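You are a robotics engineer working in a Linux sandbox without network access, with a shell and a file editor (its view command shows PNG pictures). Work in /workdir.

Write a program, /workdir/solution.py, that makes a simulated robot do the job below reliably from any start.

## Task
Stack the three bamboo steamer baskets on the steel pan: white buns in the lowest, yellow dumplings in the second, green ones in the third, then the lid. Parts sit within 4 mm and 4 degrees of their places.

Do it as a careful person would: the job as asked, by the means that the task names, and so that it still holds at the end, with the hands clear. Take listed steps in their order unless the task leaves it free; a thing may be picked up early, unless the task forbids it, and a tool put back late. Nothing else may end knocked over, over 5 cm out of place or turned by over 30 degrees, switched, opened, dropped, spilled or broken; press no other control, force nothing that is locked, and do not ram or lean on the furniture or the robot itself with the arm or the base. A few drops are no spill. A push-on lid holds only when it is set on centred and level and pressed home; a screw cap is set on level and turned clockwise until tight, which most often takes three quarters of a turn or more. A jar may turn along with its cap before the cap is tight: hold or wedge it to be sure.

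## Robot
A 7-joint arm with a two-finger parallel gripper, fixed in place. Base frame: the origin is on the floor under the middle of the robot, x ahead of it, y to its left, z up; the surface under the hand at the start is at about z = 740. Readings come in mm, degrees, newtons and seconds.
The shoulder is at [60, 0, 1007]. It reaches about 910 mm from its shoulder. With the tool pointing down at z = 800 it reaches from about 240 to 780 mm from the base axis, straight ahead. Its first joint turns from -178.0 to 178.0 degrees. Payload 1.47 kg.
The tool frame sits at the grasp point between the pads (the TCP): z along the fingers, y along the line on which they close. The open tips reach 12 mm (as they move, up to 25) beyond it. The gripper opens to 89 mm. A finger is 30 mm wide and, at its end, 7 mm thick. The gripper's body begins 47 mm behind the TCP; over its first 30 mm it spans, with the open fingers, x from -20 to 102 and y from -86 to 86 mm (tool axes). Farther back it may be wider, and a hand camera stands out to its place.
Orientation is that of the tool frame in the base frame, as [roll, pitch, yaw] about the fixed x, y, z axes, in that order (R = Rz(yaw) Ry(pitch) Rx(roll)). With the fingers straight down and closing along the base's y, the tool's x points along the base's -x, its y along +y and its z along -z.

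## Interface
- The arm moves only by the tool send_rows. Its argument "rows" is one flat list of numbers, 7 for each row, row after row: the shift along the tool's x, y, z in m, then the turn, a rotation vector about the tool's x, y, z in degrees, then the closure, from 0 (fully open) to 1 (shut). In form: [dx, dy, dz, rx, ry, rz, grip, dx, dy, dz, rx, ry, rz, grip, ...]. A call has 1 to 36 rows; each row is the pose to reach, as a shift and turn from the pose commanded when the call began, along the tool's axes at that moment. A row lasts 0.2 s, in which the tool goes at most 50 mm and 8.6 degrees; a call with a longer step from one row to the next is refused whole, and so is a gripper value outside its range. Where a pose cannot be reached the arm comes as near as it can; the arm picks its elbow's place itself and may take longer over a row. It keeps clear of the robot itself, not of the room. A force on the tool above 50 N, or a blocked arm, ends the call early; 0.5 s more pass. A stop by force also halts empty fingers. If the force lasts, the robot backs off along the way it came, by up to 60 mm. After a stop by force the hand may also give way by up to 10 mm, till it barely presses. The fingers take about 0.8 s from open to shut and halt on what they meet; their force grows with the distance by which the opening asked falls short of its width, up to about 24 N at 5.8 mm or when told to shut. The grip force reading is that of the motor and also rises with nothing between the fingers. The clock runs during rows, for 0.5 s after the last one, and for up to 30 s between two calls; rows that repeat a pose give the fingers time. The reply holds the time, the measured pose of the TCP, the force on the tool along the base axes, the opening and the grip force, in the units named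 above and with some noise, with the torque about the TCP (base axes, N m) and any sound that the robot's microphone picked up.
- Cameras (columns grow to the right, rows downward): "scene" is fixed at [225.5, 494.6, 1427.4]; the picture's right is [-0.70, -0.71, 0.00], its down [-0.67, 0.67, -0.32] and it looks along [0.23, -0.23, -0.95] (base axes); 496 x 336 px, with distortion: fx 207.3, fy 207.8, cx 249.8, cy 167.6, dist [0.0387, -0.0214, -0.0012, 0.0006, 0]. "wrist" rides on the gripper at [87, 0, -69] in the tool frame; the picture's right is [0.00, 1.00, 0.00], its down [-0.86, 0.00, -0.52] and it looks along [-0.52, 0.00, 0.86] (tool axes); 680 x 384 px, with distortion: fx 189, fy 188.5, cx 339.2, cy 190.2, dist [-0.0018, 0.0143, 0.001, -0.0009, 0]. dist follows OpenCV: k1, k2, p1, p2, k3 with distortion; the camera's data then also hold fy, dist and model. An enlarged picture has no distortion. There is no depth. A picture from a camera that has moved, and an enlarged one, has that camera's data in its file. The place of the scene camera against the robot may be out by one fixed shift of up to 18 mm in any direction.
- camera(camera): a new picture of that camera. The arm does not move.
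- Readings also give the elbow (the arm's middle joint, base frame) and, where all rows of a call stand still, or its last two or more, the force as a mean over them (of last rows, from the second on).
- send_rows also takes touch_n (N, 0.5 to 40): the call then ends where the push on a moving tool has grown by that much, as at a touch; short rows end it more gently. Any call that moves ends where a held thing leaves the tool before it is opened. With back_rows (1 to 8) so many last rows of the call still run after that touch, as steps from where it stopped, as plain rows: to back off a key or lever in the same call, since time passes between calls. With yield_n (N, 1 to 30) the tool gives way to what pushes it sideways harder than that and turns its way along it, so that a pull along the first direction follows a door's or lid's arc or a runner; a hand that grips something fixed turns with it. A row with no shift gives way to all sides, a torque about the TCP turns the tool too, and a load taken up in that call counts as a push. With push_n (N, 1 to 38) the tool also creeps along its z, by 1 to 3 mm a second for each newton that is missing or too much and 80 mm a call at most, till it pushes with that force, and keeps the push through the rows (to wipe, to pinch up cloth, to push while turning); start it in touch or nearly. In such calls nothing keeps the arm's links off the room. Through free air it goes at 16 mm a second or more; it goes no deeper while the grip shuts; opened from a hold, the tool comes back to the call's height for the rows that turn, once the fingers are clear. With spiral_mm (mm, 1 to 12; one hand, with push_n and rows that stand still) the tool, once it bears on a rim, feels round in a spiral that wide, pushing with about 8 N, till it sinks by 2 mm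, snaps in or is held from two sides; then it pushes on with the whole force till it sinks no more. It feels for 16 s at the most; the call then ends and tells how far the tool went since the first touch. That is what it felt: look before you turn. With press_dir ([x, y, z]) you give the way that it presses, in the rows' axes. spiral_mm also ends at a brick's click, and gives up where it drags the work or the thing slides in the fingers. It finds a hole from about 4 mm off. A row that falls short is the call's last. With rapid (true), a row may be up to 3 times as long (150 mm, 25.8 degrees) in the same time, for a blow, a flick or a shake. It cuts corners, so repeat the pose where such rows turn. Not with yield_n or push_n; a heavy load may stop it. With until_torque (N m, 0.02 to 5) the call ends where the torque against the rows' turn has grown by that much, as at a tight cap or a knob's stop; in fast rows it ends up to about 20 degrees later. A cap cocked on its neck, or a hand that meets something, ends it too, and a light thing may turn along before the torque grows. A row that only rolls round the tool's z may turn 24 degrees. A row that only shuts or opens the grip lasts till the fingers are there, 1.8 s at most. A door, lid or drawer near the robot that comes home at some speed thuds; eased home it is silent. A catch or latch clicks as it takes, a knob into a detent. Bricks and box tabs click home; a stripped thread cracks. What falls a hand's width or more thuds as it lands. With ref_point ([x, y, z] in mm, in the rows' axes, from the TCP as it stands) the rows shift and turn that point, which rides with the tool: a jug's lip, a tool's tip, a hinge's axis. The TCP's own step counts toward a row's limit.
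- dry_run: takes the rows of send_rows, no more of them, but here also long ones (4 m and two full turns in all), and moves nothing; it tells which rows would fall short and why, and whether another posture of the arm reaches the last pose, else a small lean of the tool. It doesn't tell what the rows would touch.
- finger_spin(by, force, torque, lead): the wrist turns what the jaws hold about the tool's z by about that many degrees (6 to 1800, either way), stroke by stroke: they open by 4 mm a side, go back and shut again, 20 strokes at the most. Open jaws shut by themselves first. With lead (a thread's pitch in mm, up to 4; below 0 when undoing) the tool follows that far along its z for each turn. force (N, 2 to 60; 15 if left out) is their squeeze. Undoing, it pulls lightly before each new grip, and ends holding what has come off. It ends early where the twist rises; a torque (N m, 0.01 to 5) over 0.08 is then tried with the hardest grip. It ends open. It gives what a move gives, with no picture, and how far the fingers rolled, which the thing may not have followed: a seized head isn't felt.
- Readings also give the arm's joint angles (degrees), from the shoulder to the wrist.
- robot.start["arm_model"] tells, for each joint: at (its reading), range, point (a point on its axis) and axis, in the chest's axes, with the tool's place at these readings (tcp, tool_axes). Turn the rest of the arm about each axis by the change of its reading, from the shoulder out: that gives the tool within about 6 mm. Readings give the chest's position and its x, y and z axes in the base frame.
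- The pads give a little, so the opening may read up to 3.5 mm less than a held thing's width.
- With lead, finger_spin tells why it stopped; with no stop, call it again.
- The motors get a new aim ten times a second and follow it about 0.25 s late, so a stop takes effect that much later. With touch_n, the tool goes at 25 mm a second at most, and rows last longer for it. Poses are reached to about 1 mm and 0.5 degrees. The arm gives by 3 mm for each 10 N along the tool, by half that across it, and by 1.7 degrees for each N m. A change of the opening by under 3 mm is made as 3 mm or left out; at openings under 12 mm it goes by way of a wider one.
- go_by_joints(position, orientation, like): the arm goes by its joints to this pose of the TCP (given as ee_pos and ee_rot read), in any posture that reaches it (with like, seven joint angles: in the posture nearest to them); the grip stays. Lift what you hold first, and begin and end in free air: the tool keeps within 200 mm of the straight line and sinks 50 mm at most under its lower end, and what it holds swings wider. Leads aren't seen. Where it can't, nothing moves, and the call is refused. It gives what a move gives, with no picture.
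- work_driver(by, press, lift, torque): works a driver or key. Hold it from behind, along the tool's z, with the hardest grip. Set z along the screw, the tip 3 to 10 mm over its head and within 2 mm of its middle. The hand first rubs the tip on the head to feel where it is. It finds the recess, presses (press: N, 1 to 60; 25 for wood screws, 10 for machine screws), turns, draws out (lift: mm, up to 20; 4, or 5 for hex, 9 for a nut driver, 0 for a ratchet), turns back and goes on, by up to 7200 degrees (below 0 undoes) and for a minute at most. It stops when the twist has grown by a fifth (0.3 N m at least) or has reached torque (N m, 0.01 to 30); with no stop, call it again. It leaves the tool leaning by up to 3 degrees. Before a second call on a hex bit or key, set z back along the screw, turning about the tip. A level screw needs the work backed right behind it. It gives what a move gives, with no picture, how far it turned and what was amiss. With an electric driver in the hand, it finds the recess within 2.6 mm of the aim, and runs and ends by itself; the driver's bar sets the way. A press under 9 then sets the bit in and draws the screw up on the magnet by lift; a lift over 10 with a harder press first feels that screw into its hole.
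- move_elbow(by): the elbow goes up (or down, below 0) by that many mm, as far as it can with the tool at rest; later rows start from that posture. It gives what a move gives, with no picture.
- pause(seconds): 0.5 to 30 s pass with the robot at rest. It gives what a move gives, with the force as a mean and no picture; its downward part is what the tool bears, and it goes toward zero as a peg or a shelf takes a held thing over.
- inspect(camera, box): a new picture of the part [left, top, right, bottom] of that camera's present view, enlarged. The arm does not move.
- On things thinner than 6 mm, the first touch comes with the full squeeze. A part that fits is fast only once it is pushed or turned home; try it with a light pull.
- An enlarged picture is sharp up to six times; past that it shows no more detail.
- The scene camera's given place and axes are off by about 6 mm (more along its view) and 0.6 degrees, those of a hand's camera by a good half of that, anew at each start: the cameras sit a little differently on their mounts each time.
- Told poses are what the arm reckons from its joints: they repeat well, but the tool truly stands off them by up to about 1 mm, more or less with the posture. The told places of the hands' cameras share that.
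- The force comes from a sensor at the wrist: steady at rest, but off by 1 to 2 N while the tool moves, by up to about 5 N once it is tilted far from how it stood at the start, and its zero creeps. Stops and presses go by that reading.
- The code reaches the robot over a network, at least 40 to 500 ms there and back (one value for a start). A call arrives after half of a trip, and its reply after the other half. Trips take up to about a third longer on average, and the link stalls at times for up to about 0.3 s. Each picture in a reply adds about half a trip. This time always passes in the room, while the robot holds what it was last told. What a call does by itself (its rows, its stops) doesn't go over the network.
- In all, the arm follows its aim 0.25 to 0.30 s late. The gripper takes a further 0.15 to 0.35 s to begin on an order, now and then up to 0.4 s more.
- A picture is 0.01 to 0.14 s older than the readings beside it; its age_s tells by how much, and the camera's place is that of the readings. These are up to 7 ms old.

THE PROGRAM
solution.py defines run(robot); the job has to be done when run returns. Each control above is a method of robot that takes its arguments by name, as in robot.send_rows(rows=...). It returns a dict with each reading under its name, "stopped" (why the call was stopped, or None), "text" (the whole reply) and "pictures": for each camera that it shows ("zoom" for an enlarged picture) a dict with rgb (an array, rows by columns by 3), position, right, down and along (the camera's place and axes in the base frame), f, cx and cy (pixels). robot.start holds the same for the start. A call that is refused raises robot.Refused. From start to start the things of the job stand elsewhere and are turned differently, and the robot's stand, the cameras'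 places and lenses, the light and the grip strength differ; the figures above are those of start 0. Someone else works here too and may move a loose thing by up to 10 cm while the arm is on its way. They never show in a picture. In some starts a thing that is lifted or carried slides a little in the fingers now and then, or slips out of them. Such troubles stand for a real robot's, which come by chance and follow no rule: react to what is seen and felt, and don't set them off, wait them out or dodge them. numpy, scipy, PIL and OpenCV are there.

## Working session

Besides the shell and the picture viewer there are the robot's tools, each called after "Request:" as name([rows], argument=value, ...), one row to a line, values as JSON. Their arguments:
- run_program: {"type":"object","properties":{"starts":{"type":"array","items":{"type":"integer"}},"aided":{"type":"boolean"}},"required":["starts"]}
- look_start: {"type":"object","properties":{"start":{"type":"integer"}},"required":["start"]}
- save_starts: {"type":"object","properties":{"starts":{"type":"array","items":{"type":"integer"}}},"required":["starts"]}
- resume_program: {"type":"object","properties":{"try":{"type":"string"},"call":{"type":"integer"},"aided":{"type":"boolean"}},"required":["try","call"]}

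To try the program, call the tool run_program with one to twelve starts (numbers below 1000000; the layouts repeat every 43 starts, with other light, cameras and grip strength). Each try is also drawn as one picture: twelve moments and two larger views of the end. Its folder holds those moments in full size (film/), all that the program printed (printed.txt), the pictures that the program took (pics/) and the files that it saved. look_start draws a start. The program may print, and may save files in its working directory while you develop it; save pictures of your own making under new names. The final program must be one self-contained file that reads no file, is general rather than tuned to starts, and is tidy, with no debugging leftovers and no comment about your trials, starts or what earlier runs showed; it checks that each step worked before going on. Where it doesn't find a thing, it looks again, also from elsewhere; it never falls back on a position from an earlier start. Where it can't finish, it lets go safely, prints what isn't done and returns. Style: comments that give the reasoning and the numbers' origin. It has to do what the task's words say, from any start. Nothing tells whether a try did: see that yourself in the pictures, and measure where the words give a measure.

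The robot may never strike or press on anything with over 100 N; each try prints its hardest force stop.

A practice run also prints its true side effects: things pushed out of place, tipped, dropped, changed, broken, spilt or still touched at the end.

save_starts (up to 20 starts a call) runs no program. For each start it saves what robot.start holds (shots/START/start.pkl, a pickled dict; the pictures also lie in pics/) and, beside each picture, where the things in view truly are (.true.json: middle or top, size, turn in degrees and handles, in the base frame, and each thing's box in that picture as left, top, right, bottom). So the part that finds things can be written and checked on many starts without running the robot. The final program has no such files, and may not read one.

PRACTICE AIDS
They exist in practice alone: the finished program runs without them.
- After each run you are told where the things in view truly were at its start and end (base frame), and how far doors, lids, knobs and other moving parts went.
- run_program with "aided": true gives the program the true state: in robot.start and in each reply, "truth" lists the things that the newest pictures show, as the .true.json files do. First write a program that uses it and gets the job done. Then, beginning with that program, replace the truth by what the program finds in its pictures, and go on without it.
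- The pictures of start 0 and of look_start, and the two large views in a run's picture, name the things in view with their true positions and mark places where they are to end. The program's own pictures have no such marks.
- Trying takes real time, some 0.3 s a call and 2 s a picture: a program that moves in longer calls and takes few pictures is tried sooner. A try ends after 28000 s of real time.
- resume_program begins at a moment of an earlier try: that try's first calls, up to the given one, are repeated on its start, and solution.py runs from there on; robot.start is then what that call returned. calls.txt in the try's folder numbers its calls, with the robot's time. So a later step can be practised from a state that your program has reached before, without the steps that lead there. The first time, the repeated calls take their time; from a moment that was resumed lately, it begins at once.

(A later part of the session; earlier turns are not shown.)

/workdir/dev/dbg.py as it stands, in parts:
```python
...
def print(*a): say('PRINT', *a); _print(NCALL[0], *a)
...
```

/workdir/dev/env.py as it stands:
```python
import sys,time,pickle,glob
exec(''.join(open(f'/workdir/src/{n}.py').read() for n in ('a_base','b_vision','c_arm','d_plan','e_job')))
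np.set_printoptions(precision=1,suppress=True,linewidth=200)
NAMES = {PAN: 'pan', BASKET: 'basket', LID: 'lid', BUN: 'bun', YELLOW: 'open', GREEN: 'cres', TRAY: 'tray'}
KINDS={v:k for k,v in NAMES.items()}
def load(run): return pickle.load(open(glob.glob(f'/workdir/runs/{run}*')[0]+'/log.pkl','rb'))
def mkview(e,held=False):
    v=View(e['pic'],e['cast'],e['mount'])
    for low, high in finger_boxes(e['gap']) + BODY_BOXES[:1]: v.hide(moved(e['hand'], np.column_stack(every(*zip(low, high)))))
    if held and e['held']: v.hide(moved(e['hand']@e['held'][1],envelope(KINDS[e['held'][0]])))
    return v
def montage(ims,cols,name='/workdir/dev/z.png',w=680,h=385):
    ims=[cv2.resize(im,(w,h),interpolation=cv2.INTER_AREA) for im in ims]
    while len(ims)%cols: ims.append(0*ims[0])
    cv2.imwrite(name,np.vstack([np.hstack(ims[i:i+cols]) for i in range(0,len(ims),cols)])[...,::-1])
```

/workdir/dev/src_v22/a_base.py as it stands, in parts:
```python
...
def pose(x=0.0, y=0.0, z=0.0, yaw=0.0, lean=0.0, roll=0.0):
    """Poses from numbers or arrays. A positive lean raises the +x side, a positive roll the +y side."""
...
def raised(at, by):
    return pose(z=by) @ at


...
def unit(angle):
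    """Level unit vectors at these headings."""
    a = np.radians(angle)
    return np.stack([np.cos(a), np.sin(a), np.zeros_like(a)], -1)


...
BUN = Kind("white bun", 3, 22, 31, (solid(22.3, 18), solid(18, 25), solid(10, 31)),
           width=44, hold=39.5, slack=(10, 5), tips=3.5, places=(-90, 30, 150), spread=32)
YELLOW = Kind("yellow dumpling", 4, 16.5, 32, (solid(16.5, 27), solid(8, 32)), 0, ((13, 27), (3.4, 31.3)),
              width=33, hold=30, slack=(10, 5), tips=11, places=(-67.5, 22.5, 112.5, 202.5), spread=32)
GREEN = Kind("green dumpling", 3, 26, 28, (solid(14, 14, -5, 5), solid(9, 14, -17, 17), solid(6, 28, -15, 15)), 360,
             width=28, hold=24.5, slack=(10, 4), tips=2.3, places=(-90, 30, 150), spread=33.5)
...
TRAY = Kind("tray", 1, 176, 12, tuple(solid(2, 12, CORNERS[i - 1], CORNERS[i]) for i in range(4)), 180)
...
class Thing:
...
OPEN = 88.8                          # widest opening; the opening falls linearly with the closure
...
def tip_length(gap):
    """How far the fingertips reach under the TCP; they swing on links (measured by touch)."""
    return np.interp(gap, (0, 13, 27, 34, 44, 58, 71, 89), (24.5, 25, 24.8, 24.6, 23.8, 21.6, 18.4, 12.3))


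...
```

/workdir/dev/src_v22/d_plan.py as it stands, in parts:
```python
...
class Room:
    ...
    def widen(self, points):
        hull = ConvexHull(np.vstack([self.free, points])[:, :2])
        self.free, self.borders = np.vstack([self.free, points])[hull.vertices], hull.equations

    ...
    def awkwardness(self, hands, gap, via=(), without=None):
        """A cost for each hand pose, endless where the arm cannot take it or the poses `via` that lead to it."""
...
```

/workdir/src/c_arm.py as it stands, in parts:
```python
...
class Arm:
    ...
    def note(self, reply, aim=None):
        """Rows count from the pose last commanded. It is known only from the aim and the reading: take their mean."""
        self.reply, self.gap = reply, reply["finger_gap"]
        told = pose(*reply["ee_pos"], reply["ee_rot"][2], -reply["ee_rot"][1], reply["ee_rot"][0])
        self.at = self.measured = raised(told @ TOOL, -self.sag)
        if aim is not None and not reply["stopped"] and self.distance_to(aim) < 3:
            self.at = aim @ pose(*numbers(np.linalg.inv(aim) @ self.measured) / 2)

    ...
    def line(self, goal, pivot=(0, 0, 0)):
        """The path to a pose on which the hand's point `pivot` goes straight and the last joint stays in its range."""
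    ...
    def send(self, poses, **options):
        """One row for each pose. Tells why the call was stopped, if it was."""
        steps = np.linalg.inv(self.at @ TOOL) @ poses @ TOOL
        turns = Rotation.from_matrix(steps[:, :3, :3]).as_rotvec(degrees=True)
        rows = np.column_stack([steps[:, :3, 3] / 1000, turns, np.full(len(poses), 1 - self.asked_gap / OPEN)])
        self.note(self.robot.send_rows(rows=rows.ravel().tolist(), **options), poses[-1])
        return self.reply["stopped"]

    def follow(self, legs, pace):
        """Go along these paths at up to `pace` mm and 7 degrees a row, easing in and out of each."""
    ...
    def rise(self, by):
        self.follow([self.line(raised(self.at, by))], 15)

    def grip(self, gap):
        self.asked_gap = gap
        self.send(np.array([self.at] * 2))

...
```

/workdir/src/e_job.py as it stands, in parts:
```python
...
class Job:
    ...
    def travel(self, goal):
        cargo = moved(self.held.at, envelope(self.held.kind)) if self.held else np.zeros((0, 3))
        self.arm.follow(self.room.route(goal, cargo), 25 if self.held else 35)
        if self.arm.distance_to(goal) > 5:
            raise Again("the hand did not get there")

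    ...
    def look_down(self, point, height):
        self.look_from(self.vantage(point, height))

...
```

Request:
run_program(starts=[5], aided=true)

```text
start 5: the program ran to its end; ended at 3 s after 4 calls; force stops 0; side effects: none; picture: runs/027_start5/film.png
truly, at the start (base frame, mm): steel steamer pan middle [419.0, 383.0, 767.0], turned -7.0 degrees; bamboo basket middle [422.0, 139.0, 768.0], turned -45.0 degrees; pork bun middle [216.0, 635.0, 759.0], turned -53.0 degrees; pork bun middle [307.0, 551.0, 759.0], turned -41.0 degrees; pork bun middle [232.0, 562.0, 759.0], turned -29.0 degrees; bamboo basket middle [556.0, 252.0, 768.0], turned -20.0 degrees; open dumpling middle [162.0, 576.0, 760.0], turned -53.0 degrees; open dumpling middle [253.0, 492.0, 760.0], turned -41.0 degrees; open dumpling middle [116.0, 530.0, 760.0], turned -29.0 degrees; open dumpling middle [182.0, 507.0, 760.0], turned -17.0 degrees; bamboo basket middle [625.0, 29.0, 768.0], turned 135.0 degrees; crescent dumpling middle [196.0, 441.0, 758.0], turned -53.0 degrees; crescent dumpling middle [83.0, 466.0, 758.0], turned -41.0 degrees; crescent dumpling middle [143.0, 405.0, 758.0], turned -29.0 degrees; woven steamer lid middle [259.0, 292.0, 766.0], turned 136.0 degrees; red gift box right inner wall middle [-11.0, 626.0, 741.0], turned to 0.0 degrees (shut 90.0, open 0.0)
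truly, at the end (base frame, mm): steel steamer pan middle [419.0, 383.0, 767.0], turned -7.0 degrees; bamboo basket middle [422.0, 139.0, 768.0], turned -45.0 degrees; pork bun middle [216.0, 635.0, 759.0], turned -53.0 degrees; pork bun middle [307.0, 551.0, 759.0], turned -41.0 degrees; pork bun middle [232.0, 562.0, 759.0], turned -29.0 degrees; bamboo basket middle [556.0, 252.0, 768.0], turned -20.0 degrees; open dumpling middle [162.0, 576.0, 760.0], turned -53.0 degrees; open dumpling middle [253.0, 492.0, 760.0], turned -41.0 degrees; open dumpling middle [116.0, 530.0, 760.0], turned -29.0 degrees; open dumpling middle [182.0, 507.0, 760.0], turned -17.0 degrees; bamboo basket middle [625.0, 29.0, 768.0], turned 135.0 degrees; crescent dumpling middle [196.0, 441.0, 758.0], turned -53.0 degrees; crescent dumpling middle [83.0, 466.0, 758.0], turned -41.0 degrees; crescent dumpling middle [143.0, 405.0, 758.0], turned -29.0 degrees; woven steamer lid middle [259.0, 292.0, 766.0], turned 136.0 degrees; red gift box right inner wall middle [-11.0, 626.0, 741.0], turned to 0.0 degrees (shut 90.0, open 0.0)
truly, parts that move: red gift box right inner wall turns from 90 (shut) to 0 (open) degrees: 0 at the start, 0 to 0 on the way, 0 at the end
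['stopped', 'text', 'taken', 'truth', 'pictures']
taken
['stopped', 'text', 'time_s', 'ee_pos', 'ee_rot', 'force', 'mean force', 'wrist_torque', 'finger_gap', 'grasp_force', 'joint angles', 'elbow', 'chest position', 'chest axes', 'truth', 'pictures']
time_s: 1.2
ee_pos: [-14.9, 416.1, 998.7]
ee_rot: [180.0, 0.0, -179.9]
force: [0.1, 0.1, 0.0]
mean force: [-0.01, 0.0, 0.01]
wrist_torque: [-0.02, 0.02, 0.0]
finger_gap: 88.7
grasp_force: 0.0
joint angles: [99.4, -10.0, 0.8, 122.4, 0.1, 67.6, -80.0]
elbow: [59.0, 1.1, 1304.9]
chest position: [-0.1, 0.3, 1006.8]
chest axes: [[1.0, 0.0, 0.0], [0.0, 1.0, 0.0], [0.0, 0.0, 1.0]]
2.1
3.0
```

```bash
cd /workdir && cat > dev/e11.py <<'E'

def run(robot):
    import pickle
    job=Job(robot); arm=job.arm; out=[]
    job.room.widen(np.array([200,520,740]) + 200 * unit(np.arange(0, 360, 30)))
    job.look_down(np.array([190,510,740.]),320); T=robot.camera(camera='wrist')['truth']
    K={'cres':GREEN,'open':YELLOW,'bun':BUN}
    things=[Thing(k,pose(*t['centre'][:2],744,t['yaw'] if k is GREEN else 0)) for t in T for n,k in K.items() if n in t['name']]
    job.room.loose=things
    for kind,plans in ((GREEN,((26,26),(24.5,24.5),(25.3,25.3))),(YELLOW,((31,30),(30,30))),(BUN,((39.5,39.5),(41.5,39.5)))):
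      for thing,holds in zip([t for t in things if t.kind is kind],plans):
        hands=thing.at@pose(z=kind.tips+tip_length(holds[0]),yaw=np.array([0,180]) if kind is GREEN else np.arange(0,360,15))
        wide=kind.width+22; hand=hands[job.room.awkwardness(hands,wide,without=thing).argmin()]; arm.asked_gap=wide
        job.travel(raised(hand,45))
        for hold in holds:
            arm.follow([arm.line(hand)],8); pics=[robot.camera(camera='wrist')['pictures']['wrist']]; g0=arm.gap
            t0=arm.reply['time_s']; arm.asked_gap=hold; arm.send(np.array([raised(arm.at,.6)])); r0=arm.reply
            for i in range(24): pics.append(robot.camera(camera='wrist')['pictures']['wrist'])
            r1=robot.pause(seconds=.5); pics.append(robot.camera(camera='wrist')['pictures']['wrist'])
            out.append(dict(kind=kind.name,hold=hold,g0=g0,t0=t0,r0={k:r0[k] for k in ('time_s','finger_gap','grasp_force','stopped')},r1={k:r1[k] for k in ('time_s','finger_gap','grasp_force','stopped')},pics=[(p['age_s'],p['rgb']) for p in pics]))
            arm.grip(wide)
        arm.rise(50)
    pickle.dump(out,open('log.pkl','wb'))
E
cat src/a_base.py src/b_vision.py src/c_arm.py src/d_plan.py src/e_job.py dev/e11.py > solution.py
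```

```text
(no output)
```

Request:
run_program(starts=[5], aided=true)

```text
start 5: the program ran to its end; ended at 171 s after 436 calls; force stops 0; side effects: none; picture: runs/028_start5/film.png
truly, at the start (base frame, mm): steel steamer pan middle [419.0, 383.0, 767.0], turned -7.0 degrees; bamboo basket middle [422.0, 139.0, 768.0], turned -45.0 degrees; pork bun middle [216.0, 635.0, 759.0], turned -53.0 degrees; pork bun middle [307.0, 551.0, 759.0], turned -41.0 degrees; pork bun middle [232.0, 562.0, 759.0], turned -29.0 degrees; bamboo basket middle [556.0, 252.0, 768.0], turned -20.0 degrees; open dumpling middle [162.0, 576.0, 760.0], turned -53.0 degrees; open dumpling middle [253.0, 492.0, 760.0], turned -41.0 degrees; open dumpling middle [116.0, 530.0, 760.0], turned -29.0 degrees; open dumpling middle [182.0, 507.0, 760.0], turned -17.0 degrees; bamboo basket middle [625.0, 29.0, 768.0], turned 135.0 degrees; crescent dumpling middle [196.0, 441.0, 758.0], turned -53.0 degrees; crescent dumpling middle [83.0, 466.0, 758.0], turned -41.0 degrees; crescent dumpling middle [143.0, 405.0, 758.0], turned -29.0 degrees; woven steamer lid middle [259.0, 292.0, 766.0], turned 136.0 degrees; red gift box right inner wall middle [-11.0, 626.0, 741.0], turned to 0.0 degrees (shut 90.0, open 0.0)
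truly, at the end (base frame, mm): steel steamer pan middle [419.0, 383.0, 767.0], turned -7.0 degrees; bamboo basket middle [422.0, 139.0, 768.0], turned -45.0 degrees; pork bun middle [216.0, 639.0, 759.0], turned -60.0 degrees; pork bun middle [308.0, 578.0, 759.0], turned -35.0 degrees; pork bun middle [232.0, 573.0, 759.0], turned -24.0 degrees; bamboo basket middle [556.0, 252.0, 768.0], turned -20.0 degrees; open dumpling middle [156.0, 598.0, 760.0], turned -52.0 degrees; open dumpling middle [249.0, 515.0, 760.0], turned -40.0 degrees; open dumpling middle [113.0, 550.0, 760.0], turned -27.0 degrees; open dumpling middle [179.0, 528.0, 760.0], turned -16.0 degrees; bamboo basket middle [625.0, 29.0, 768.0], turned 135.0 degrees; crescent dumpling middle [195.0, 462.0, 758.0], turned -51.0 degrees; crescent dumpling middle [82.0, 485.0, 758.0], turned -39.0 degrees; crescent dumpling middle [137.0, 411.0, 758.0], turned -29.0 degrees; woven steamer lid middle [259.0, 292.0, 766.0], turned 136.0 degrees; blue dim sum tray middle [187.0, 537.0, 746.0], turned -42.0 degrees
truly, parts that move: red gift box right inner wall turns from 90 (shut) to 0 (open) degrees: 0 at the start, 0 to 0 on the way, 0 at the end
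```

```bash
cd /workdir; python3 - <<'E'
exec(open('dev/env.py').read())
L=load('028_start5')
for e in L: print(e['kind'],e['hold'],e['g0'],e['t0'],e['r0'],e['r1'])
montage([L[0]['pics'][i][1] for i in (0,1,5,25)],2)
E
sed -n 5,40p runs/028_start5/calls.txt | tr '\n' ';'
```

```text
green dumpling 26 49.9 8.4 {'time_s': 9.9, 'finger_gap': 26.4, 'grasp_force': 1.3, 'stopped': None} {'time_s': 13.7, 'finger_gap': 26.4, 'grasp_force': 0.9, 'stopped': None}
green dumpling 26 50.5 16.8 {'time_s': 18.9, 'finger_gap': 22.9, 'grasp_force': 14.8, 'stopped': 'stopped in row 1: the held thing left the tool; the commanded pose is now the measured one'} {'time_s': 22.7, 'finger_gap': 26.4, 'grasp_force': 0.1, 'stopped': None}
green dumpling 24.5 49.9 32.4 {'time_s': 33.9, 'finger_gap': 25.2, 'grasp_force': 2.2, 'stopped': None} {'time_s': 37.5, 'finger_gap': 25.2, 'grasp_force': 2.3, 'stopped': None}
green dumpling 24.5 49.6 40.5 {'time_s': 42.8, 'finger_gap': 33.9, 'grasp_force': 0.1, 'stopped': 'stopped in row 1: the held thing left the tool; the commanded pose is now the measured one'} {'time_s': 46.4, 'finger_gap': 25.5, 'grasp_force': 1.5, 'stopped': None}
green dumpling 25.3 50.8 56.0 {'time_s': 57.5, 'finger_gap': 25.5, 'grasp_force': 1.9, 'stopped': None} {'time_s': 61.1, 'finger_gap': 25.5, 'grasp_force': 1.8, 'stopped': None}
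green dumpling 25.3 51.9 65.0 {'time_s': 66.8, 'finger_gap': 27.3, 'grasp_force': 4.3, 'stopped': None} {'time_s': 70.4, 'finger_gap': 27.3, 'grasp_force': 4.2, 'stopped': None}
yellow dumpling 31 55.7 82.2 {'time_s': 83.7, 'finger_gap': 30.4, 'grasp_force': 0.0, 'stopped': None} {'time_s': 87.3, 'finger_gap': 30.4, 'grasp_force': 0.0, 'stopped': None}
yellow dumpling 30 55.7 90.4 {'time_s': 91.9, 'finger_gap': 29.6, 'grasp_force': 0.0, 'stopped': None} {'time_s': 95.5, 'finger_gap': 29.6, 'grasp_force': 0.1, 'stopped': None}
yellow dumpling 30 55.7 105.2 {'time_s': 106.7, 'finger_gap': 30.4, 'grasp_force': 0.1, 'stopped': None} {'time_s': 110.3, 'finger_gap': 30.4, 'grasp_force': 0.2, 'stopped': None}
yellow dumpling 30 55.7 113.4 {'time_s': 114.9, 'finger_gap': 30.4, 'grasp_force': 0.0, 'stopped': None} {'time_s': 118.4, 'finger_gap': 30.4, 'grasp_force': 0.1, 'stopped': None}
white bun 39.5 66.7 128.4 {'time_s': 129.9, 'finger_gap': 40.3, 'grasp_force': 0.8, 'stopped': None} {'time_s': 133.5, 'finger_gap': 40.0, 'grasp_force': 1.3, 'stopped': None}
white bun 39.5 66.1 136.4 {'time_s': 138.5, 'finger_gap': 40.0, 'grasp_force': 3.4, 'stopped': None} {'time_s': 142.1, 'finger_gap': 40.0, 'grasp_force': 0.6, 'stopped': None}
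white bun 41.5 65.5 153.2 {'time_s': 154.5, 'finger_gap': 42.3, 'grasp_force': 1.6, 'stopped': None} {'time_s': 158.0, 'finger_gap': 42.3, 'grasp_force': 1.4, 'stopped': None}
white bun 39.5 66.4 161.6 {'time_s': 162.9, 'finger_gap': 40.3, 'grasp_force': 2.8, 'stopped': None} {'time_s': 166.5, 'finger_gap': 40.3, 'grasp_force': 2.2, 'stopped': None}
5 8.5 s camera;6 9.9 s send_rows;7 10.0 s camera;8 10.1 s camera;9 10.2 s camera;10 10.3 s camera;11 10.4 s camera;12 10.5 s camera;13 10.6 s camera;14 10.7 s camera;15 10.8 s camera;16 10.9 s camera;17 11.0 s camera;18 11.1 s camera;19 11.2 s camera;20 11.3 s camera;21 11.5 s camera;22 11.6 s camera;23 11.7 s camera;24 11.8 s camera;25 12.0 s camera;26 12.1 s camera;27 12.2 s camera;28 12.3 s camera;29 12.4 s camera;30 12.5 s camera;31 13.7 s pause;32 13.7 s camera;33 15.4 s send_rows;34 16.8 s send_rows;35 16.8 s camera;36 18.9 s send_rows;37 18.9 s camera;38 19.0 s camera;39 19.1 s camera;40 19.2 s camera;
```

View /workdir/dev/z.png

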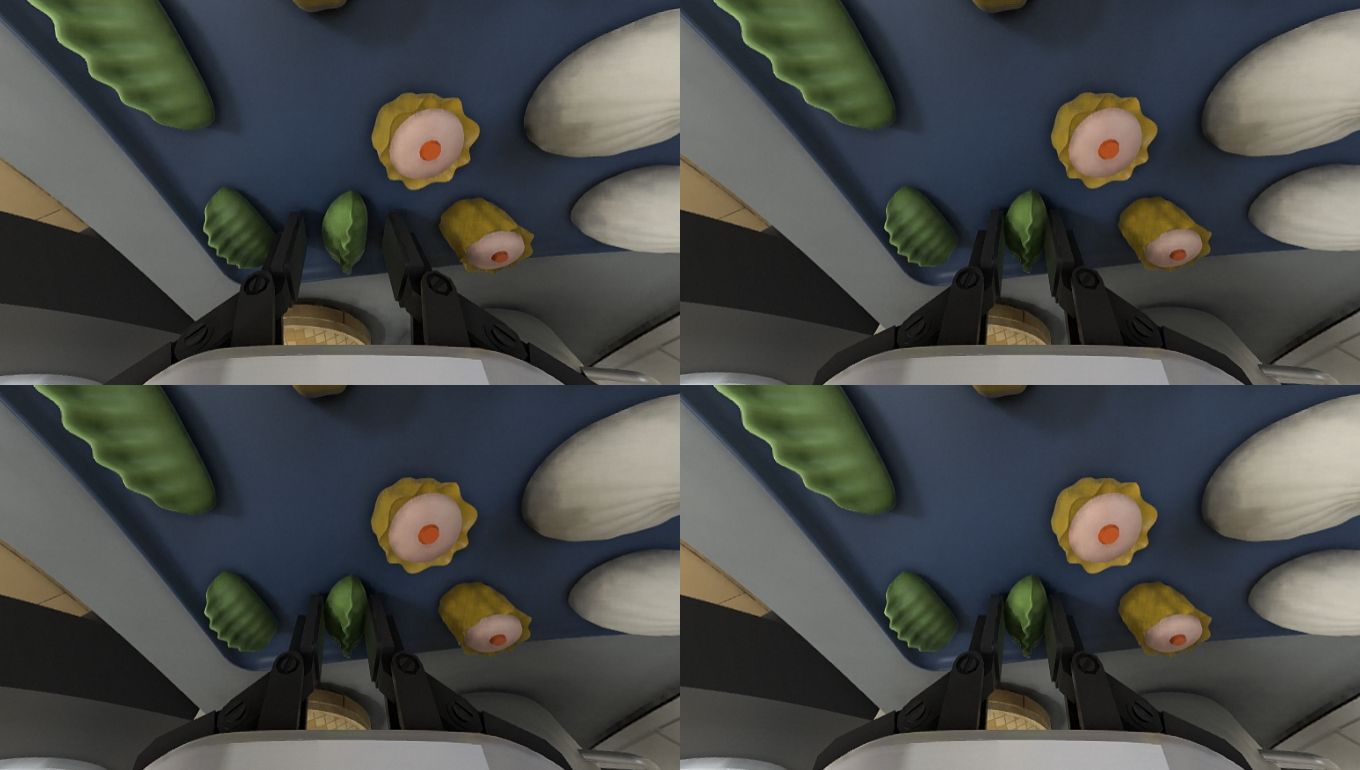

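```bash
cd /workdir && cat > dev/t13.py <<'E'
exec(open('dev/env.py').read())
L=load(sys.argv[1])
g=lambda im: cv2.resize(cv2.cvtColor(im,cv2.COLOR_RGB2GRAY).astype(np.float32),None,fx=4,fy=4,interpolation=cv2.INTER_CUBIC)
ref=g(L[0]['pics'][-1][1]); 
def tpl(x,y): return ref[4*(y-11):4*(y+11),4*(x-11):4*(x+11)]
X=eval(sys.argv[2]) if len(sys.argv)>2 else ((288,278),(407,278))
TL,TR=tpl(*X[0]),tpl(*X[1])
def sep(im):
    a=g(im); o=[]
    for T,(x0,x1) in ((TL,(180,335)),(TR,(350,510))):
        m=cv2.matchTemplate(a[4*255:4*325,4*x0:4*x1],T,cv2.TM_CCOEFF_NORMED); o.append(cv2.minMaxLoc(m)[3][0]/4+x0)
    return o[1]-o[0]
S=[[sep(p) for _,p in e['pics']] for e in L]
c=np.polyfit([s[0] for s in S]+[s[-1] for s in S],[e['g0'] for e in L]+[e['r1']['finger_gap'] for e in L],2)
for e,s in zip(L,S): print(e['kind'][:5],e.get('how',''),e['hold'],'t %.1f'%(e['r0']['time_s']-e['t0']),'!'*bool(e['r0']['stopped']),'%.1f/%.1f |'%(e['r0']['finger_gap'],e['r0']['grasp_force']),' '.join('%.1f'%v for v in np.polyval(c,s[1:])),'| %.1f/%.1f'%(e['r1']['finger_gap'],e['r1']['grasp_force']))
E
python3 dev/t13.py 028_start5
cat > dev/e11.py <<'E'

def run(robot):
    import pickle
    job=Job(robot); arm=job.arm; out=[]
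    job.room.widen(np.array([200,520,740]) + 200 * unit(np.arange(0, 360, 30)))
    job.look_down(np.array([190,510,740.]),320); T=robot.camera(camera='wrist')['truth']
    K={'cres':GREEN,'open':YELLOW,'bun':BUN}
    things=[Thing(k,pose(*t['centre'][:2],744,t['yaw'] if k is GREEN else 0)) for t in T for n,k in K.items() if n in t['name']]
    job.room.loose=things+[Thing(TRAY,pose(190,516,740,-43))]
    for kind,plans in ((GREEN,((26,)*4,(24.5,)*8)),(BUN,((39.5,)*4,(41.5,)*4)),(YELLOW,((31,)*4,(30,)*4))):
      for thing,holds in zip([t for t in things if t.kind is kind],plans):
        hands=thing.at@pose(z=kind.tips+1+tip_length(holds[0]),yaw=np.array([0,180]) if kind is GREEN else np.arange(0,360,15))
        wide=kind.width+16; hand=hands[job.room.awkwardness(hands,wide,without=thing).argmin()]; arm.asked_gap=wide
        job.travel(raised(hand,45))
        for hold in holds:
            arm.follow([arm.line(raised(hand,3))],8); pics=[robot.camera(camera='wrist')['pictures']['wrist']]; g0=arm.gap
            t0=arm.reply['time_s']; arm.asked_gap=hold; arm.send(np.array([hand])); r0=arm.reply
            for i in range(22): pics.append(robot.camera(camera='wrist')['pictures']['wrist'])
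            r1=robot.pause(seconds=.5); arm.note(r1); pics.append(robot.camera(camera='wrist')['pictures']['wrist'])
            out.append(dict(kind=kind.name,hold=hold,g0=g0,t0=t0,r0={k:r0[k] for k in ('time_s','finger_gap','grasp_force','stopped')},r1={k:r1[k] for k in ('time_s','finger_gap','grasp_force','stopped')},pics=[(p['age_s'],p['rgb']) for p in pics]))
            arm.grip(wide)
        arm.rise(50)
    pickle.dump(out,open('log.pkl','wb'))
E
cat src/a_base.py src/b_vision.py src/c_arm.py src/d_plan.py src/e_job.py dev/e11.py > solution.py
```

```text
green  26 t 1.5  26.4/1.3 | 26.3 26.3 26.3 26.3 26.3 26.3 26.3 26.3 26.3 26.3 26.3 26.3 26.3 26.3 26.3 26.3 26.3 26.3 26.3 26.3 26.3 26.3 26.3 26.3 26.3 | 26.4/0.9
green  26 t 2.1 ! 22.9/14.8 | 22.2 21.2 20.5 22.2 26.1 26.1 26.1 26.1 26.1 26.1 26.2 26.3 26.3 26.3 26.3 26.3 26.3 26.3 26.3 26.3 26.3 26.3 26.3 26.3 26.3 | 26.4/0.1
green  24.5 t 1.5  25.2/2.2 | 24.8 24.9 24.9 24.8 24.9 24.9 24.9 24.9 24.9 24.9 24.9 24.9 24.9 24.9 24.9 24.9 24.9 24.9 24.9 24.9 24.9 24.9 24.9 24.9 24.9 | 25.2/2.3
green  24.5 t 2.3 ! 33.9/0.1 | 34.2 34.2 33.7 26.8 26.3 25.8 25.4 25.3 25.1 25.1 25.1 25.1 25.1 25.1 25.1 25.1 25.1 25.1 25.1 25.1 25.1 25.1 25.1 25.1 25.1 | 25.5/1.5
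green  25.3 t 1.5  25.5/1.9 | 25.7 25.7 25.7 25.7 25.7 25.7 25.7 25.7 25.7 25.7 25.7 25.7 25.7 25.7 25.7 25.7 25.7 25.7 25.7 25.7 25.7 25.7 25.7 25.7 25.7 | 25.5/1.8
green  25.3 t 1.8  27.3/4.3 | 27.0 27.1 27.1 27.1 27.1 27.1 27.1 27.1 27.2 27.1 27.1 27.2 27.2 27.2 27.2 27.2 27.2 27.2 27.2 27.2 27.2 27.2 27.2 27.2 27.2 | 27.3/4.2
yello  31 t 1.5  30.4/0.0 | 30.6 30.6 30.6 30.6 30.6 30.6 30.6 30.6 30.6 30.6 30.6 30.6 30.6 30.6 30.6 30.6 30.6 30.6 30.6 30.6 30.6 30.6 30.6 30.6 30.6 | 30.4/0.0
yello  30 t 1.5  29.6/0.0 | 29.6 29.6 29.5 29.7 29.7 29.7 29.7 29.7 29.7 29.7 29.7 29.6 29.6 29.6 29.7 29.6 29.6 29.6 29.7 29.6 29.7 29.7 29.7 29.7 29.6 | 29.6/0.1
yello  30 t 1.5  30.4/0.1 | 30.6 30.6 30.6 30.6 30.6 30.6 30.6 30.6 30.6 30.6 30.6 30.6 30.6 30.6 30.6 30.6 30.6 30.6 30.6 30.6 30.6 30.6 30.6 30.6 30.6 | 30.4/0.2
yello  30 t 1.5  30.4/0.0 | 30.6 30.6 30.6 30.6 30.6 30.6 30.6 30.6 30.6 30.6 30.6 30.6 30.6 30.6 30.6 30.6 30.6 30.6 30.6 30.6 30.6 30.6 30.6 30.6 30.6 | 30.4/0.1
white  39.5 t 1.5  40.3/0.8 | 40.3 40.2 40.2 40.2 39.9 39.4 39.4 39.2 39.4 47.5 49.3 49.3 49.2 44.6 41.5 41.0 40.5 40.3 40.1 40.2 40.2 40.0 40.0 39.9 40.0 | 40.0/1.3
white  39.5 t 2.1  40.0/3.4 | 39.9 38.5 36.0 34.8 33.9 39.0 48.7 46.8 39.8 40.0 40.1 40.2 40.0 40.1 40.0 39.9 40.1 40.0 40.0 40.0 40.0 40.0 40.0 40.0 40.0 | 40.0/0.6
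white  41.5 t 1.3  42.3/1.6 | 42.5 42.5 42.5 42.5 42.5 42.5 42.5 42.5 42.5 42.5 42.5 42.5 42.5 42.5 42.5 42.5 42.5 42.5 42.5 42.5 42.5 42.5 42.5 42.4 42.5 | 42.3/1.4
white  39.5 t 1.3  40.3/2.8 | 40.5 40.5 40.5 40.5 40.5 40.5 40.5 40.5 40.5 40.5 40.5 40.5 40.5 40.5 40.5 40.5 40.5 40.5 40.5 40.5 40.5 40.5 40.5 40.5 40.5 | 40.3/2.2
```

Request:
run_program(starts=[5], aided=true)

```text
start 5: the program ran to its end; ended at 266 s after 798 calls; force stops 0; side effects: none; picture: runs/029_start5/film.png
truly, at the start (base frame, mm): steel steamer pan middle [419.0, 383.0, 767.0], turned -7.0 degrees; bamboo basket middle [422.0, 139.0, 768.0], turned -45.0 degrees; pork bun middle [216.0, 635.0, 759.0], turned -53.0 degrees; pork bun middle [307.0, 551.0, 759.0], turned -41.0 degrees; pork bun middle [232.0, 562.0, 759.0], turned -29.0 degrees; bamboo basket middle [556.0, 252.0, 768.0], turned -20.0 degrees; open dumpling middle [162.0, 576.0, 760.0], turned -53.0 degrees; open dumpling middle [253.0, 492.0, 760.0], turned -41.0 degrees; open dumpling middle [116.0, 530.0, 760.0], turned -29.0 degrees; open dumpling middle [182.0, 507.0, 760.0], turned -17.0 degrees; bamboo basket middle [625.0, 29.0, 768.0], turned 135.0 degrees; crescent dumpling middle [196.0, 441.0, 758.0], turned -53.0 degrees; crescent dumpling middle [83.0, 466.0, 758.0], turned -41.0 degrees; crescent dumpling middle [143.0, 405.0, 758.0], turned -29.0 degrees; woven steamer lid middle [259.0, 292.0, 766.0], turned 136.0 degrees; red gift box right inner wall middle [-11.0, 626.0, 741.0], turned to 0.0 degrees (shut 90.0, open 0.0)
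truly, at the end (base frame, mm): steel steamer pan middle [419.0, 383.0, 767.0], turned -7.0 degrees; bamboo basket middle [422.0, 139.0, 768.0], turned -45.0 degrees; pork bun middle [214.0, 634.0, 759.0], turned -56.0 degrees; pork bun middle [307.0, 553.0, 759.0], turned -39.0 degrees; pork bun middle [232.0, 564.0, 759.0], turned -28.0 degrees; bamboo basket middle [556.0, 252.0, 768.0], turned -20.0 degrees; open dumpling middle [163.0, 578.0, 760.0], turned -54.0 degrees; open dumpling middle [254.0, 495.0, 760.0], turned -40.0 degrees; open dumpling middle [116.0, 531.0, 760.0], turned -28.0 degrees; open dumpling middle [182.0, 509.0, 760.0], turned -16.0 degrees; bamboo basket middle [625.0, 29.0, 768.0], turned 135.0 degrees; crescent dumpling middle [197.0, 443.0, 758.0], turned -50.0 degrees; crescent dumpling middle [84.0, 468.0, 758.0], turned -38.0 degrees; crescent dumpling middle [144.0, 407.0, 758.0], turned -28.0 degrees; woven steamer lid middle [259.0, 292.0, 766.0], turned 136.0 degrees; blue dim sum tray middle [190.0, 518.0, 746.0], turned -42.0 degrees
truly, parts that move: red gift box right inner wall turns from 90 (shut) to 0 (open) degrees: 0 at the start, 0 to 0 on the way, 0 at the end
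```

```bash
cd /workdir && python3 dev/t13.py 029_start5
```

```text
green  26 t 1.5  26.4/5.2 | 26.4 25.3 25.7 25.9 23.9 24.7 33.9 35.3 35.3 35.2 29.5 27.0 26.8 26.7 26.7 26.7 26.7 26.7 26.7 26.7 26.7 26.7 26.7 | 26.4/0.8
green  26 t 1.4  22.9/14.5 | 22.2 21.3 20.9 21.0 28.3 28.6 26.6 26.7 26.7 26.7 26.7 26.7 26.7 26.7 26.7 26.7 26.7 26.7 26.7 26.7 26.7 26.7 26.7 | 26.4/0.4
green  26 t 1.5  26.7/0.4 | 26.8 26.8 26.8 26.8 26.8 26.8 26.8 26.8 26.8 26.8 26.8 26.8 26.8 26.8 26.8 26.8 26.8 26.8 26.8 26.8 26.8 26.8 26.8 | 26.7/0.4
green  26 t 1.5  26.1/0.1 | 26.1 26.1 26.1 26.1 26.1 26.1 26.1 26.1 26.1 26.1 26.1 26.1 26.1 26.1 26.0 26.1 26.1 26.1 26.1 26.1 26.1 26.1 26.1 | 26.1/0.9
green  24.5 t 1.5  25.5/1.6 | 25.5 25.5 24.7 23.8 23.6 24.7 25.0 25.1 25.3 25.3 25.3 25.3 25.3 25.3 25.3 25.3 25.3 25.3 25.3 25.3 25.3 25.3 25.3 | 25.5/1.3
green  24.5 t 1.4  25.2/2.3 | 25.1 25.0 25.1 24.9 25.0 25.0 25.1 25.1 25.1 25.1 25.1 25.1 25.1 25.1 25.1 25.1 25.1 25.1 25.1 25.1 25.1 25.1 25.1 | 25.2/1.4
green  24.5 t 1.4  25.5/1.4 | 25.6 25.5 24.7 24.6 24.9 25.1 25.1 26.7 34.1 27.8 26.3 26.0 25.8 25.6 25.5 25.3 24.7 24.9 25.1 24.6 22.6 21.2 25.2 | 25.2/1.0
green  24.5 t 1.5  24.4/1.3 | 24.6 24.5 24.5 24.5 24.5 24.5 24.5 24.5 24.6 24.5 24.6 24.6 24.5 24.5 24.5 24.6 24.6 24.6 24.5 24.5 24.5 24.5 24.5 | 24.9/0.4
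green  24.5 t 1.5  24.9/1.3 | 24.9 24.9 24.9 24.9 24.9 24.9 24.9 24.9 24.9 24.9 24.9 24.9 24.9 24.9 24.9 24.9 24.9 24.9 24.9 24.9 24.9 24.9 24.9 | 24.9/0.8
green  24.5 t 1.5  23.5/5.1 | 23.2 24.5 24.5 28.4 34.2 34.1 34.1 34.1 33.0 25.8 25.3 24.9 24.7 24.7 24.6 24.5 24.5 24.5 24.5 24.5 24.5 24.5 24.5 | 24.4/1.4
green  24.5 t 1.5  24.9/1.4 | 24.9 24.9 24.9 24.9 24.9 24.9 24.9 24.9 24.9 24.9 24.9 24.9 24.9 24.9 24.9 24.9 24.9 24.9 24.9 24.9 24.9 24.9 24.9 | 24.9/0.8
green  24.5 t 1.4  22.3/17.4 | 21.6 20.2 19.7 24.0 28.2 25.1 25.1 25.1 25.1 25.3 25.3 25.3 25.3 25.3 25.3 25.3 25.3 25.3 25.3 25.3 25.3 25.3 25.3 | 25.2/0.0
white  39.5 t 1.4  40.3/2.5 | 40.1 40.0 40.0 40.0 40.0 39.9 39.9 40.0 39.9 39.9 39.9 39.9 39.9 39.9 39.9 39.9 39.9 39.9 39.9 39.9 39.9 39.9 39.9 | 40.0/1.4
white  39.5 t 1.4  40.9/1.6 | 40.4 40.3 40.3 40.3 40.2 39.9 38.9 39.6 39.9 40.0 40.0 40.0 40.0 40.0 40.0 40.0 40.0 40.0 40.0 40.0 40.0 40.0 40.0 | 40.3/1.0
white  39.5 t 1.7  40.9/1.0 | 40.4 40.4 40.0 40.0 40.0 40.0 40.1 39.2 37.4 35.5 34.5 34.1 38.9 48.5 44.9 39.8 39.7 39.9 39.9 39.9 39.9 39.9 40.0 | 40.0/0.4
white  39.5 t 1.4  39.7/6.2 | 38.9 38.3 38.1 40.0 49.1 49.1 49.1 49.1 48.4 41.2 41.0 40.8 40.6 40.1 39.3 37.9 36.0 34.5 37.0 46.9 49.1 44.7 39.8 | 40.0/0.4
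white  41.5 t 1.4  42.3/0.8 | 42.1 42.1 42.1 41.7 41.1 40.4 41.1 40.9 42.6 50.8 51.1 51.2 51.2 48.4 43.1 42.9 42.5 42.2 42.2 42.1 42.1 42.1 42.1 | 42.0/1.0
white  41.5 t 1.4  37.7/12.0 | 36.8 42.0 50.6 50.8 50.8 50.7 50.8 50.8 50.6 43.3 42.6 42.2 42.1 41.9 41.7 41.8 41.7 41.6 41.5 41.5 41.5 41.6 41.5 | 41.5/0.9
white  41.5 t 1.7  42.0/1.5 | 42.1 42.0 41.9 41.9 41.9 41.9 41.9 41.9 41.9 41.9 41.9 41.9 41.9 41.9 41.9 41.9 41.9 41.9 41.9 41.9 41.9 41.9 41.9 | 42.0/0.5
white  41.5 t 1.5  41.5/6.0 | 41.0 40.4 41.5 41.6 41.7 41.7 41.8 41.8 41.7 41.7 41.7 41.8 41.8 41.8 41.8 41.8 41.8 41.8 41.8 41.9 41.8 41.9 41.8 | 42.0/1.1
yello  31 t 1.5  31.3/0.6 | 31.3 31.2 31.3 31.3 31.3 31.3 31.3 31.3 31.3 31.3 31.3 31.3 31.3 31.3 31.3 31.3 31.3 31.3 31.3 31.3 31.3 31.3 31.3 | 31.3/0.9
yello  31 t 1.4  31.6/1.2 | 31.6 31.6 31.6 31.6 31.6 31.6 31.6 31.6 31.6 31.6 31.6 31.6 31.6 31.6 31.6 31.6 31.6 31.7 31.6 31.6 31.6 31.6 31.6 | 31.3/1.0
yello  31 t 1.4  31.9/0.5 | 31.9 32.0 32.0 32.0 32.0 32.0 32.0 32.0 32.0 32.0 32.0 32.0 32.0 32.0 32.0 32.0 32.0 32.0 32.0 32.0 32.0 32.0 32.0 | 31.9/0.6
yello  31 t 1.5  31.3/1.1 | 31.4 31.4 31.4 31.4 31.4 31.4 31.4 31.4 31.4 31.4 31.4 31.4 31.4 31.4 31.4 31.4 31.4 31.4 31.4 31.4 31.4 31.4 31.4 | 31.3/1.2
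yello  30 t 1.5  30.7/1.0 | 30.8 30.8 30.8 30.8 30.8 30.6 30.0 30.0 30.2 30.2 30.3 30.4 30.4 30.4 30.4 30.4 30.4 30.4 30.4 30.4 30.4 30.4 30.4 | 30.4/1.8
yello  30 t 1.7  30.7/1.1 | 30.8 30.8 30.8 30.8 30.7 30.6 30.6 30.6 30.5 29.8 27.8 26.5 25.7 30.4 39.7 39.7 32.9 30.6 30.8 30.8 31.0 31.0 30.8 | 30.7/0.5
yello  30 t 1.4  29.9/1.4 | 30.2 30.2 30.2 30.2 30.2 30.2 30.2 30.2 30.2 30.2 30.2 30.2 30.2 30.2 30.2 30.2 30.2 30.2 30.2 30.2 30.2 30.2 30.2 | 29.9/1.3
yello  30 t 1.5  30.4/0.3 | 30.5 30.4 30.5 30.4 30.5 30.4 30.5 30.4 30.5 30.5 30.4 30.5 30.5 30.4 30.4 30.5 30.5 30.5 30.5 30.5 30.5 30.5 30.5 | 30.4/1.1
```

```bash
cd /workdir && cat > dev/e12.py <<'E'

def run(robot):
    job=Job(robot); arm=job.arm; out=[]
    def R(*rs,**k):
        t0=arm.reply['time_s']; r=robot.send_rows(rows=[float(x) for dz,rz,g in rs for x in (0,0,dz/1000,0,0,rz,1-g/OPEN)],**k); arm.note(r); arm.asked_gap=rs[-1][2]
        return '%.1fs %s%.1f/%.1f'%(r['time_s']-t0,'!'*bool(r['stopped']),r['finger_gap'],r['grasp_force'])
    for dz,rz in ((0,0),(3,0),(5,0),(6,0),(10,0),(20,0),(0,1),(0,2),(0,4)):
        R((0,0,60)); a=R((dz,rz,30)); R((-dz,-rz,60)); b=R((dz,rz,30),(0,0,30)); R((0,0,60)); c=R((0,0,30),(dz,rz,30)); R((-dz,-rz,60))
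        out.append(f'shift {dz} turn {rz}: last {a} | first of two {b} | still then move {c}')
    for d in (0.5,1,1.4,1.7,2,2.5,3.1):
        R((0,0,60)); a=R((0,0,40)); b=R((0,0,40+d)); b2=R((0,0,40+d),(0,0,40+d),(0,0,40+d)); R((0,0,60)); a2=R((0,0,40)); c=R((0,0,40-d)); c2=R(*[(0,0,40-d)]*3)
        out.append(f'change {d}: {a} -> {b} {b2} || {a2} -> {c} {c2}')
    line=[]
    for i in range(14): R((0,0,45)); line.append(R((0,0,25)).split()[1])
    out.append('repeat 25: '+' '.join(line))
    job.room.widen(np.array([260,290,740]) + 200 * unit(np.arange(0, 360, 30)))
    job.look_down(np.array([260,290,740.]),320); t=[t for t in robot.camera(camera='wrist')['truth'] if 'lid' in t['name']][0]
    hand=pose(*t['centre'][:2],740+33+24.8,55); arm.asked_gap=45; job.travel(raised(hand,40)); arm.follow([arm.line(hand)],10); R((0,0,0)); R((0,0,40))
    for h in (28,27.5,27,26.6,26.3,26,25.7,25.4,25,24.5,24,23,21):
        line=[]
        for i in range(2):
            R((0,0,40)); line+=[R((0,0,h)),R((0,0,h)),R((0,0,h)),'|']
        R((0,0,40)); R((-10,0,40)); line+=['S3',R((10,0,h),(10,0,h+1.2)),R((0,0,h+1.2)),R((0,0,h+1.2))]
        out.append(f'knob {h}: '+' '.join(line))
    R((0,0,45)); arm.rise(50)
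    open('trace.txt','w').write('\n'.join(out)+'\n')
E
cat src/a_base.py src/b_vision.py src/c_arm.py src/d_plan.py src/e_job.py dev/e12.py > solution.py
```

```text
(no output)
```

Request:
run_program(starts=[5], aided=true)

```text
start 5: the program ran to its end; ended at 378 s after 324 calls; force stops 0; side effects: none; picture: runs/030_start5/film.png
truly, at the start (base frame, mm): steel steamer pan middle [419.0, 383.0, 767.0], turned -7.0 degrees; bamboo basket middle [422.0, 139.0, 768.0], turned -45.0 degrees; pork bun middle [216.0, 635.0, 759.0], turned -53.0 degrees; pork bun middle [307.0, 551.0, 759.0], turned -41.0 degrees; pork bun middle [232.0, 562.0, 759.0], turned -29.0 degrees; bamboo basket middle [556.0, 252.0, 768.0], turned -20.0 degrees; open dumpling middle [162.0, 576.0, 760.0], turned -53.0 degrees; open dumpling middle [253.0, 492.0, 760.0], turned -41.0 degrees; open dumpling middle [116.0, 530.0, 760.0], turned -29.0 degrees; open dumpling middle [182.0, 507.0, 760.0], turned -17.0 degrees; bamboo basket middle [625.0, 29.0, 768.0], turned 135.0 degrees; crescent dumpling middle [196.0, 441.0, 758.0], turned -53.0 degrees; crescent dumpling middle [83.0, 466.0, 758.0], turned -41.0 degrees; crescent dumpling middle [143.0, 405.0, 758.0], turned -29.0 degrees; woven steamer lid middle [259.0, 292.0, 766.0], turned 136.0 degrees; red gift box right inner wall middle [-11.0, 626.0, 741.0], turned to 0.0 degrees (shut 90.0, open 0.0)
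truly, at the end (base frame, mm): steel steamer pan middle [419.0, 383.0, 767.0], turned -7.0 degrees; bamboo basket middle [422.0, 139.0, 768.0], turned -45.0 degrees; pork bun middle [216.0, 635.0, 759.0], turned -53.0 degrees; pork bun middle [307.0, 551.0, 759.0], turned -41.0 degrees; pork bun middle [232.0, 562.0, 759.0], turned -29.0 degrees; bamboo basket middle [556.0, 252.0, 768.0], turned -20.0 degrees; open dumpling middle [162.0, 576.0, 760.0], turned -53.0 degrees; open dumpling middle [253.0, 492.0, 760.0], turned -41.0 degrees; open dumpling middle [116.0, 530.0, 760.0], turned -29.0 degrees; open dumpling middle [182.0, 507.0, 760.0], turned -17.0 degrees; bamboo basket middle [625.0, 29.0, 768.0], turned 135.0 degrees; crescent dumpling middle [196.0, 441.0, 758.0], turned -53.0 degrees; crescent dumpling middle [83.0, 466.0, 758.0], turned -41.0 degrees; crescent dumpling middle [143.0, 405.0, 758.0], turned -29.0 degrees; woven steamer lid middle [259.0, 290.0, 766.0], turned 136.0 degrees; blue dim sum tray middle [190.0, 516.0, 746.0], turned -43.0 degrees
truly, parts that move: red gift box right inner wall turns from 90 (shut) to 0 (open) degrees: 0 at the start, 0 to 0 on the way, 0 at the end
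```

```bash
cd /workdir && cat runs/030_start5/trace.txt
```

```text
shift 0 turn 0: last 1.4s 29.9/0.0 | first of two 1.6s 29.9/0.0 | still then move 1.6s 29.9/0.1
shift 3 turn 0: last 1.4s 29.9/0.1 | first of two 1.5s 29.9/0.0 | still then move 1.7s 29.9/0.1
shift 5 turn 0: last 1.3s 29.9/0.1 | first of two 1.5s 29.9/0.1 | still then move 1.6s 29.9/0.0
shift 6 turn 0: last 1.3s 29.9/0.1 | first of two 1.5s 29.9/0.2 | still then move 1.4s 29.9/0.0
shift 10 turn 0: last 1.3s 29.9/0.0 | first of two 1.6s 29.9/0.0 | still then move 1.6s 29.9/0.0
shift 20 turn 0: last 1.4s 29.9/0.1 | first of two 1.6s 29.9/0.0 | still then move 1.6s 29.9/0.1
shift 0 turn 1: last 1.4s 29.9/0.1 | first of two 1.0s 29.9/0.2 | still then move 1.4s 29.9/0.0
shift 0 turn 2: last 1.4s 29.9/0.1 | first of two 1.0s 29.9/0.0 | still then move 1.6s 29.9/0.1
shift 0 turn 4: last 1.3s 29.9/0.1 | first of two 1.5s 29.9/0.1 | still then move 1.6s 29.9/0.1
change 0.5: 1.4s 40.0/0.1 -> 0.8s 40.0/0.1 1.2s 40.0/0.0 || 1.4s 40.0/0.0 -> 0.8s 40.0/0.0 1.2s 40.0/0.0
change 1: 1.2s 40.0/0.2 -> 0.8s 40.0/0.1 1.2s 40.0/0.1 || 1.6s 40.0/0.1 -> 0.8s 40.0/0.0 1.2s 40.0/0.1
change 1.4: 1.2s 40.0/0.2 -> 0.8s 40.0/0.0 1.2s 40.0/0.0 || 1.4s 40.0/0.1 -> 0.8s 40.0/0.0 1.2s 40.0/0.1
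change 1.7: 1.4s 40.0/0.0 -> 1.6s 42.9/0.0 1.3s 42.9/0.0 || 1.5s 40.0/0.2 -> 0.8s 40.0/0.0 1.2s 40.0/0.0
change 2: 1.4s 40.0/0.1 -> 1.3s 42.9/0.0 1.2s 42.9/0.1 || 1.4s 40.0/0.0 -> 1.4s 36.8/0.1 1.2s 36.8/0.1
change 2.5: 1.2s 40.0/0.0 -> 1.3s 42.9/0.1 1.2s 42.9/0.0 || 1.4s 40.0/0.1 -> 1.4s 36.8/0.1 1.2s 36.8/0.1
change 3.1: 1.4s 40.0/0.1 -> 1.3s 42.9/0.0 1.2s 42.9/0.0 || 1.2s 40.0/0.1 -> 1.4s 36.8/0.1 1.2s 36.8/0.0
repeat 25: 24.9/0.1 24.9/0.1 24.9/0.1 24.9/0.0 24.9/0.0 24.9/0.0 24.9/0.1 24.9/0.1 24.9/0.0 24.9/0.0 24.9/0.2 24.9/0.0 24.9/0.1 24.9/0.0
knob 28: 1.2s 28.4/0.2 0.8s 28.4/0.1 0.8s 28.4/0.0 | 1.2s 28.4/0.1 0.8s 28.4/0.1 0.8s 28.4/0.1 | S3 1.7s 29.3/0.1 0.8s 29.3/0.1 0.8s 29.3/0.1
knob 27.5: 1.2s 27.3/0.0 0.9s 27.3/0.0 0.7s 27.3/0.0 | 1.3s 27.3/0.0 0.9s 27.3/0.0 0.8s 27.3/0.1 | S3 1.4s 28.4/0.0 0.8s 28.4/0.1 0.8s 28.4/0.0
knob 27: 1.2s 27.3/0.1 0.8s 27.3/0.1 0.8s 27.3/0.1 | 1.2s 27.3/0.0 0.8s 27.3/0.1 0.8s 27.3/0.1 | S3 1.2s 28.4/0.1 0.8s 28.4/0.1 0.8s 28.4/0.0
knob 26.6: 1.2s 26.4/0.0 0.8s 26.4/0.0 0.8s 26.4/0.0 | 1.2s 26.4/0.1 0.8s 26.4/0.1 0.8s 26.4/0.2 | S3 1.2s 27.3/0.0 0.8s 27.3/0.1 0.8s 27.3/0.0
knob 26.3: 1.4s 26.4/0.0 0.7s 26.4/0.0 0.9s 26.4/0.1 | 1.4s 26.4/0.0 0.8s 26.4/0.1 0.8s 26.4/0.1 | S3 1.7s 27.3/0.0 0.8s 27.3/0.1 0.8s 27.3/0.0
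knob 26: 1.2s 26.4/0.1 0.8s 26.4/0.0 0.8s 26.4/0.0 | 1.2s 26.4/0.0 0.8s 26.4/0.2 0.8s 26.4/0.0 | S3 1.8s 27.5/0.1 0.8s 27.5/0.1 0.8s 27.5/0.0
knob 25.7: 1.2s 25.5/0.7 0.8s 25.5/0.5 0.8s 25.5/0.1 | 1.2s 25.5/0.0 0.8s 25.5/0.1 0.8s 25.5/0.1 | S3 1.2s 26.4/0.0 0.8s 26.4/0.1 0.8s 26.4/0.1
knob 25.4: 1.2s 25.5/0.1 0.8s 25.5/0.2 0.8s 25.5/0.0 | 1.2s 25.5/0.0 0.8s 25.5/0.1 0.8s 25.5/0.0 | S3 1.2s 26.4/0.0 0.9s 26.4/0.1 0.7s 26.4/0.0
knob 25: 1.1s 25.5/2.1 0.9s 25.5/1.6 0.8s 25.5/1.7 | 1.4s 25.5/0.1 0.8s 25.5/0.3 0.8s 25.5/0.1 | S3 1.4s 25.5/0.1 0.8s 25.5/0.1 0.8s 25.5/0.4
knob 24.5: 1.4s 25.5/2.1 0.8s 25.5/2.5 0.8s 25.5/2.3 | 1.2s 25.5/2.1 0.8s 25.5/2.1 0.8s 25.5/2.0 | S3 1.4s 25.5/1.0 0.8s 25.5/0.2 0.8s 25.5/0.7
knob 24: 1.6s 25.5/18.0 0.8s 25.5/17.4 0.8s 25.5/17.6 | 1.6s 25.5/18.3 0.8s 25.5/17.8 0.8s 25.5/18.0 | S3 1.2s 25.5/0.4 0.8s 25.5/0.3 0.8s 25.5/0.0
knob 23: 1.2s 25.5/18.6 0.8s 25.5/18.3 0.8s 25.5/18.3 | 1.6s 25.5/18.2 0.8s 25.5/18.8 0.8s 25.5/18.3 | S3 2.0s 25.5/24.6 0.8s 25.5/24.3 0.8s 25.5/24.9
knob 21: 1.6s 25.5/19.4 0.8s 25.5/18.7 0.8s 25.5/18.9 | 1.8s 25.5/18.8 0.8s 25.5/18.1 0.9s 25.5/18.6 | S3 1.7s 25.5/18.2 0.8s 25.5/18.6 0.8s 25.5/18.7
```

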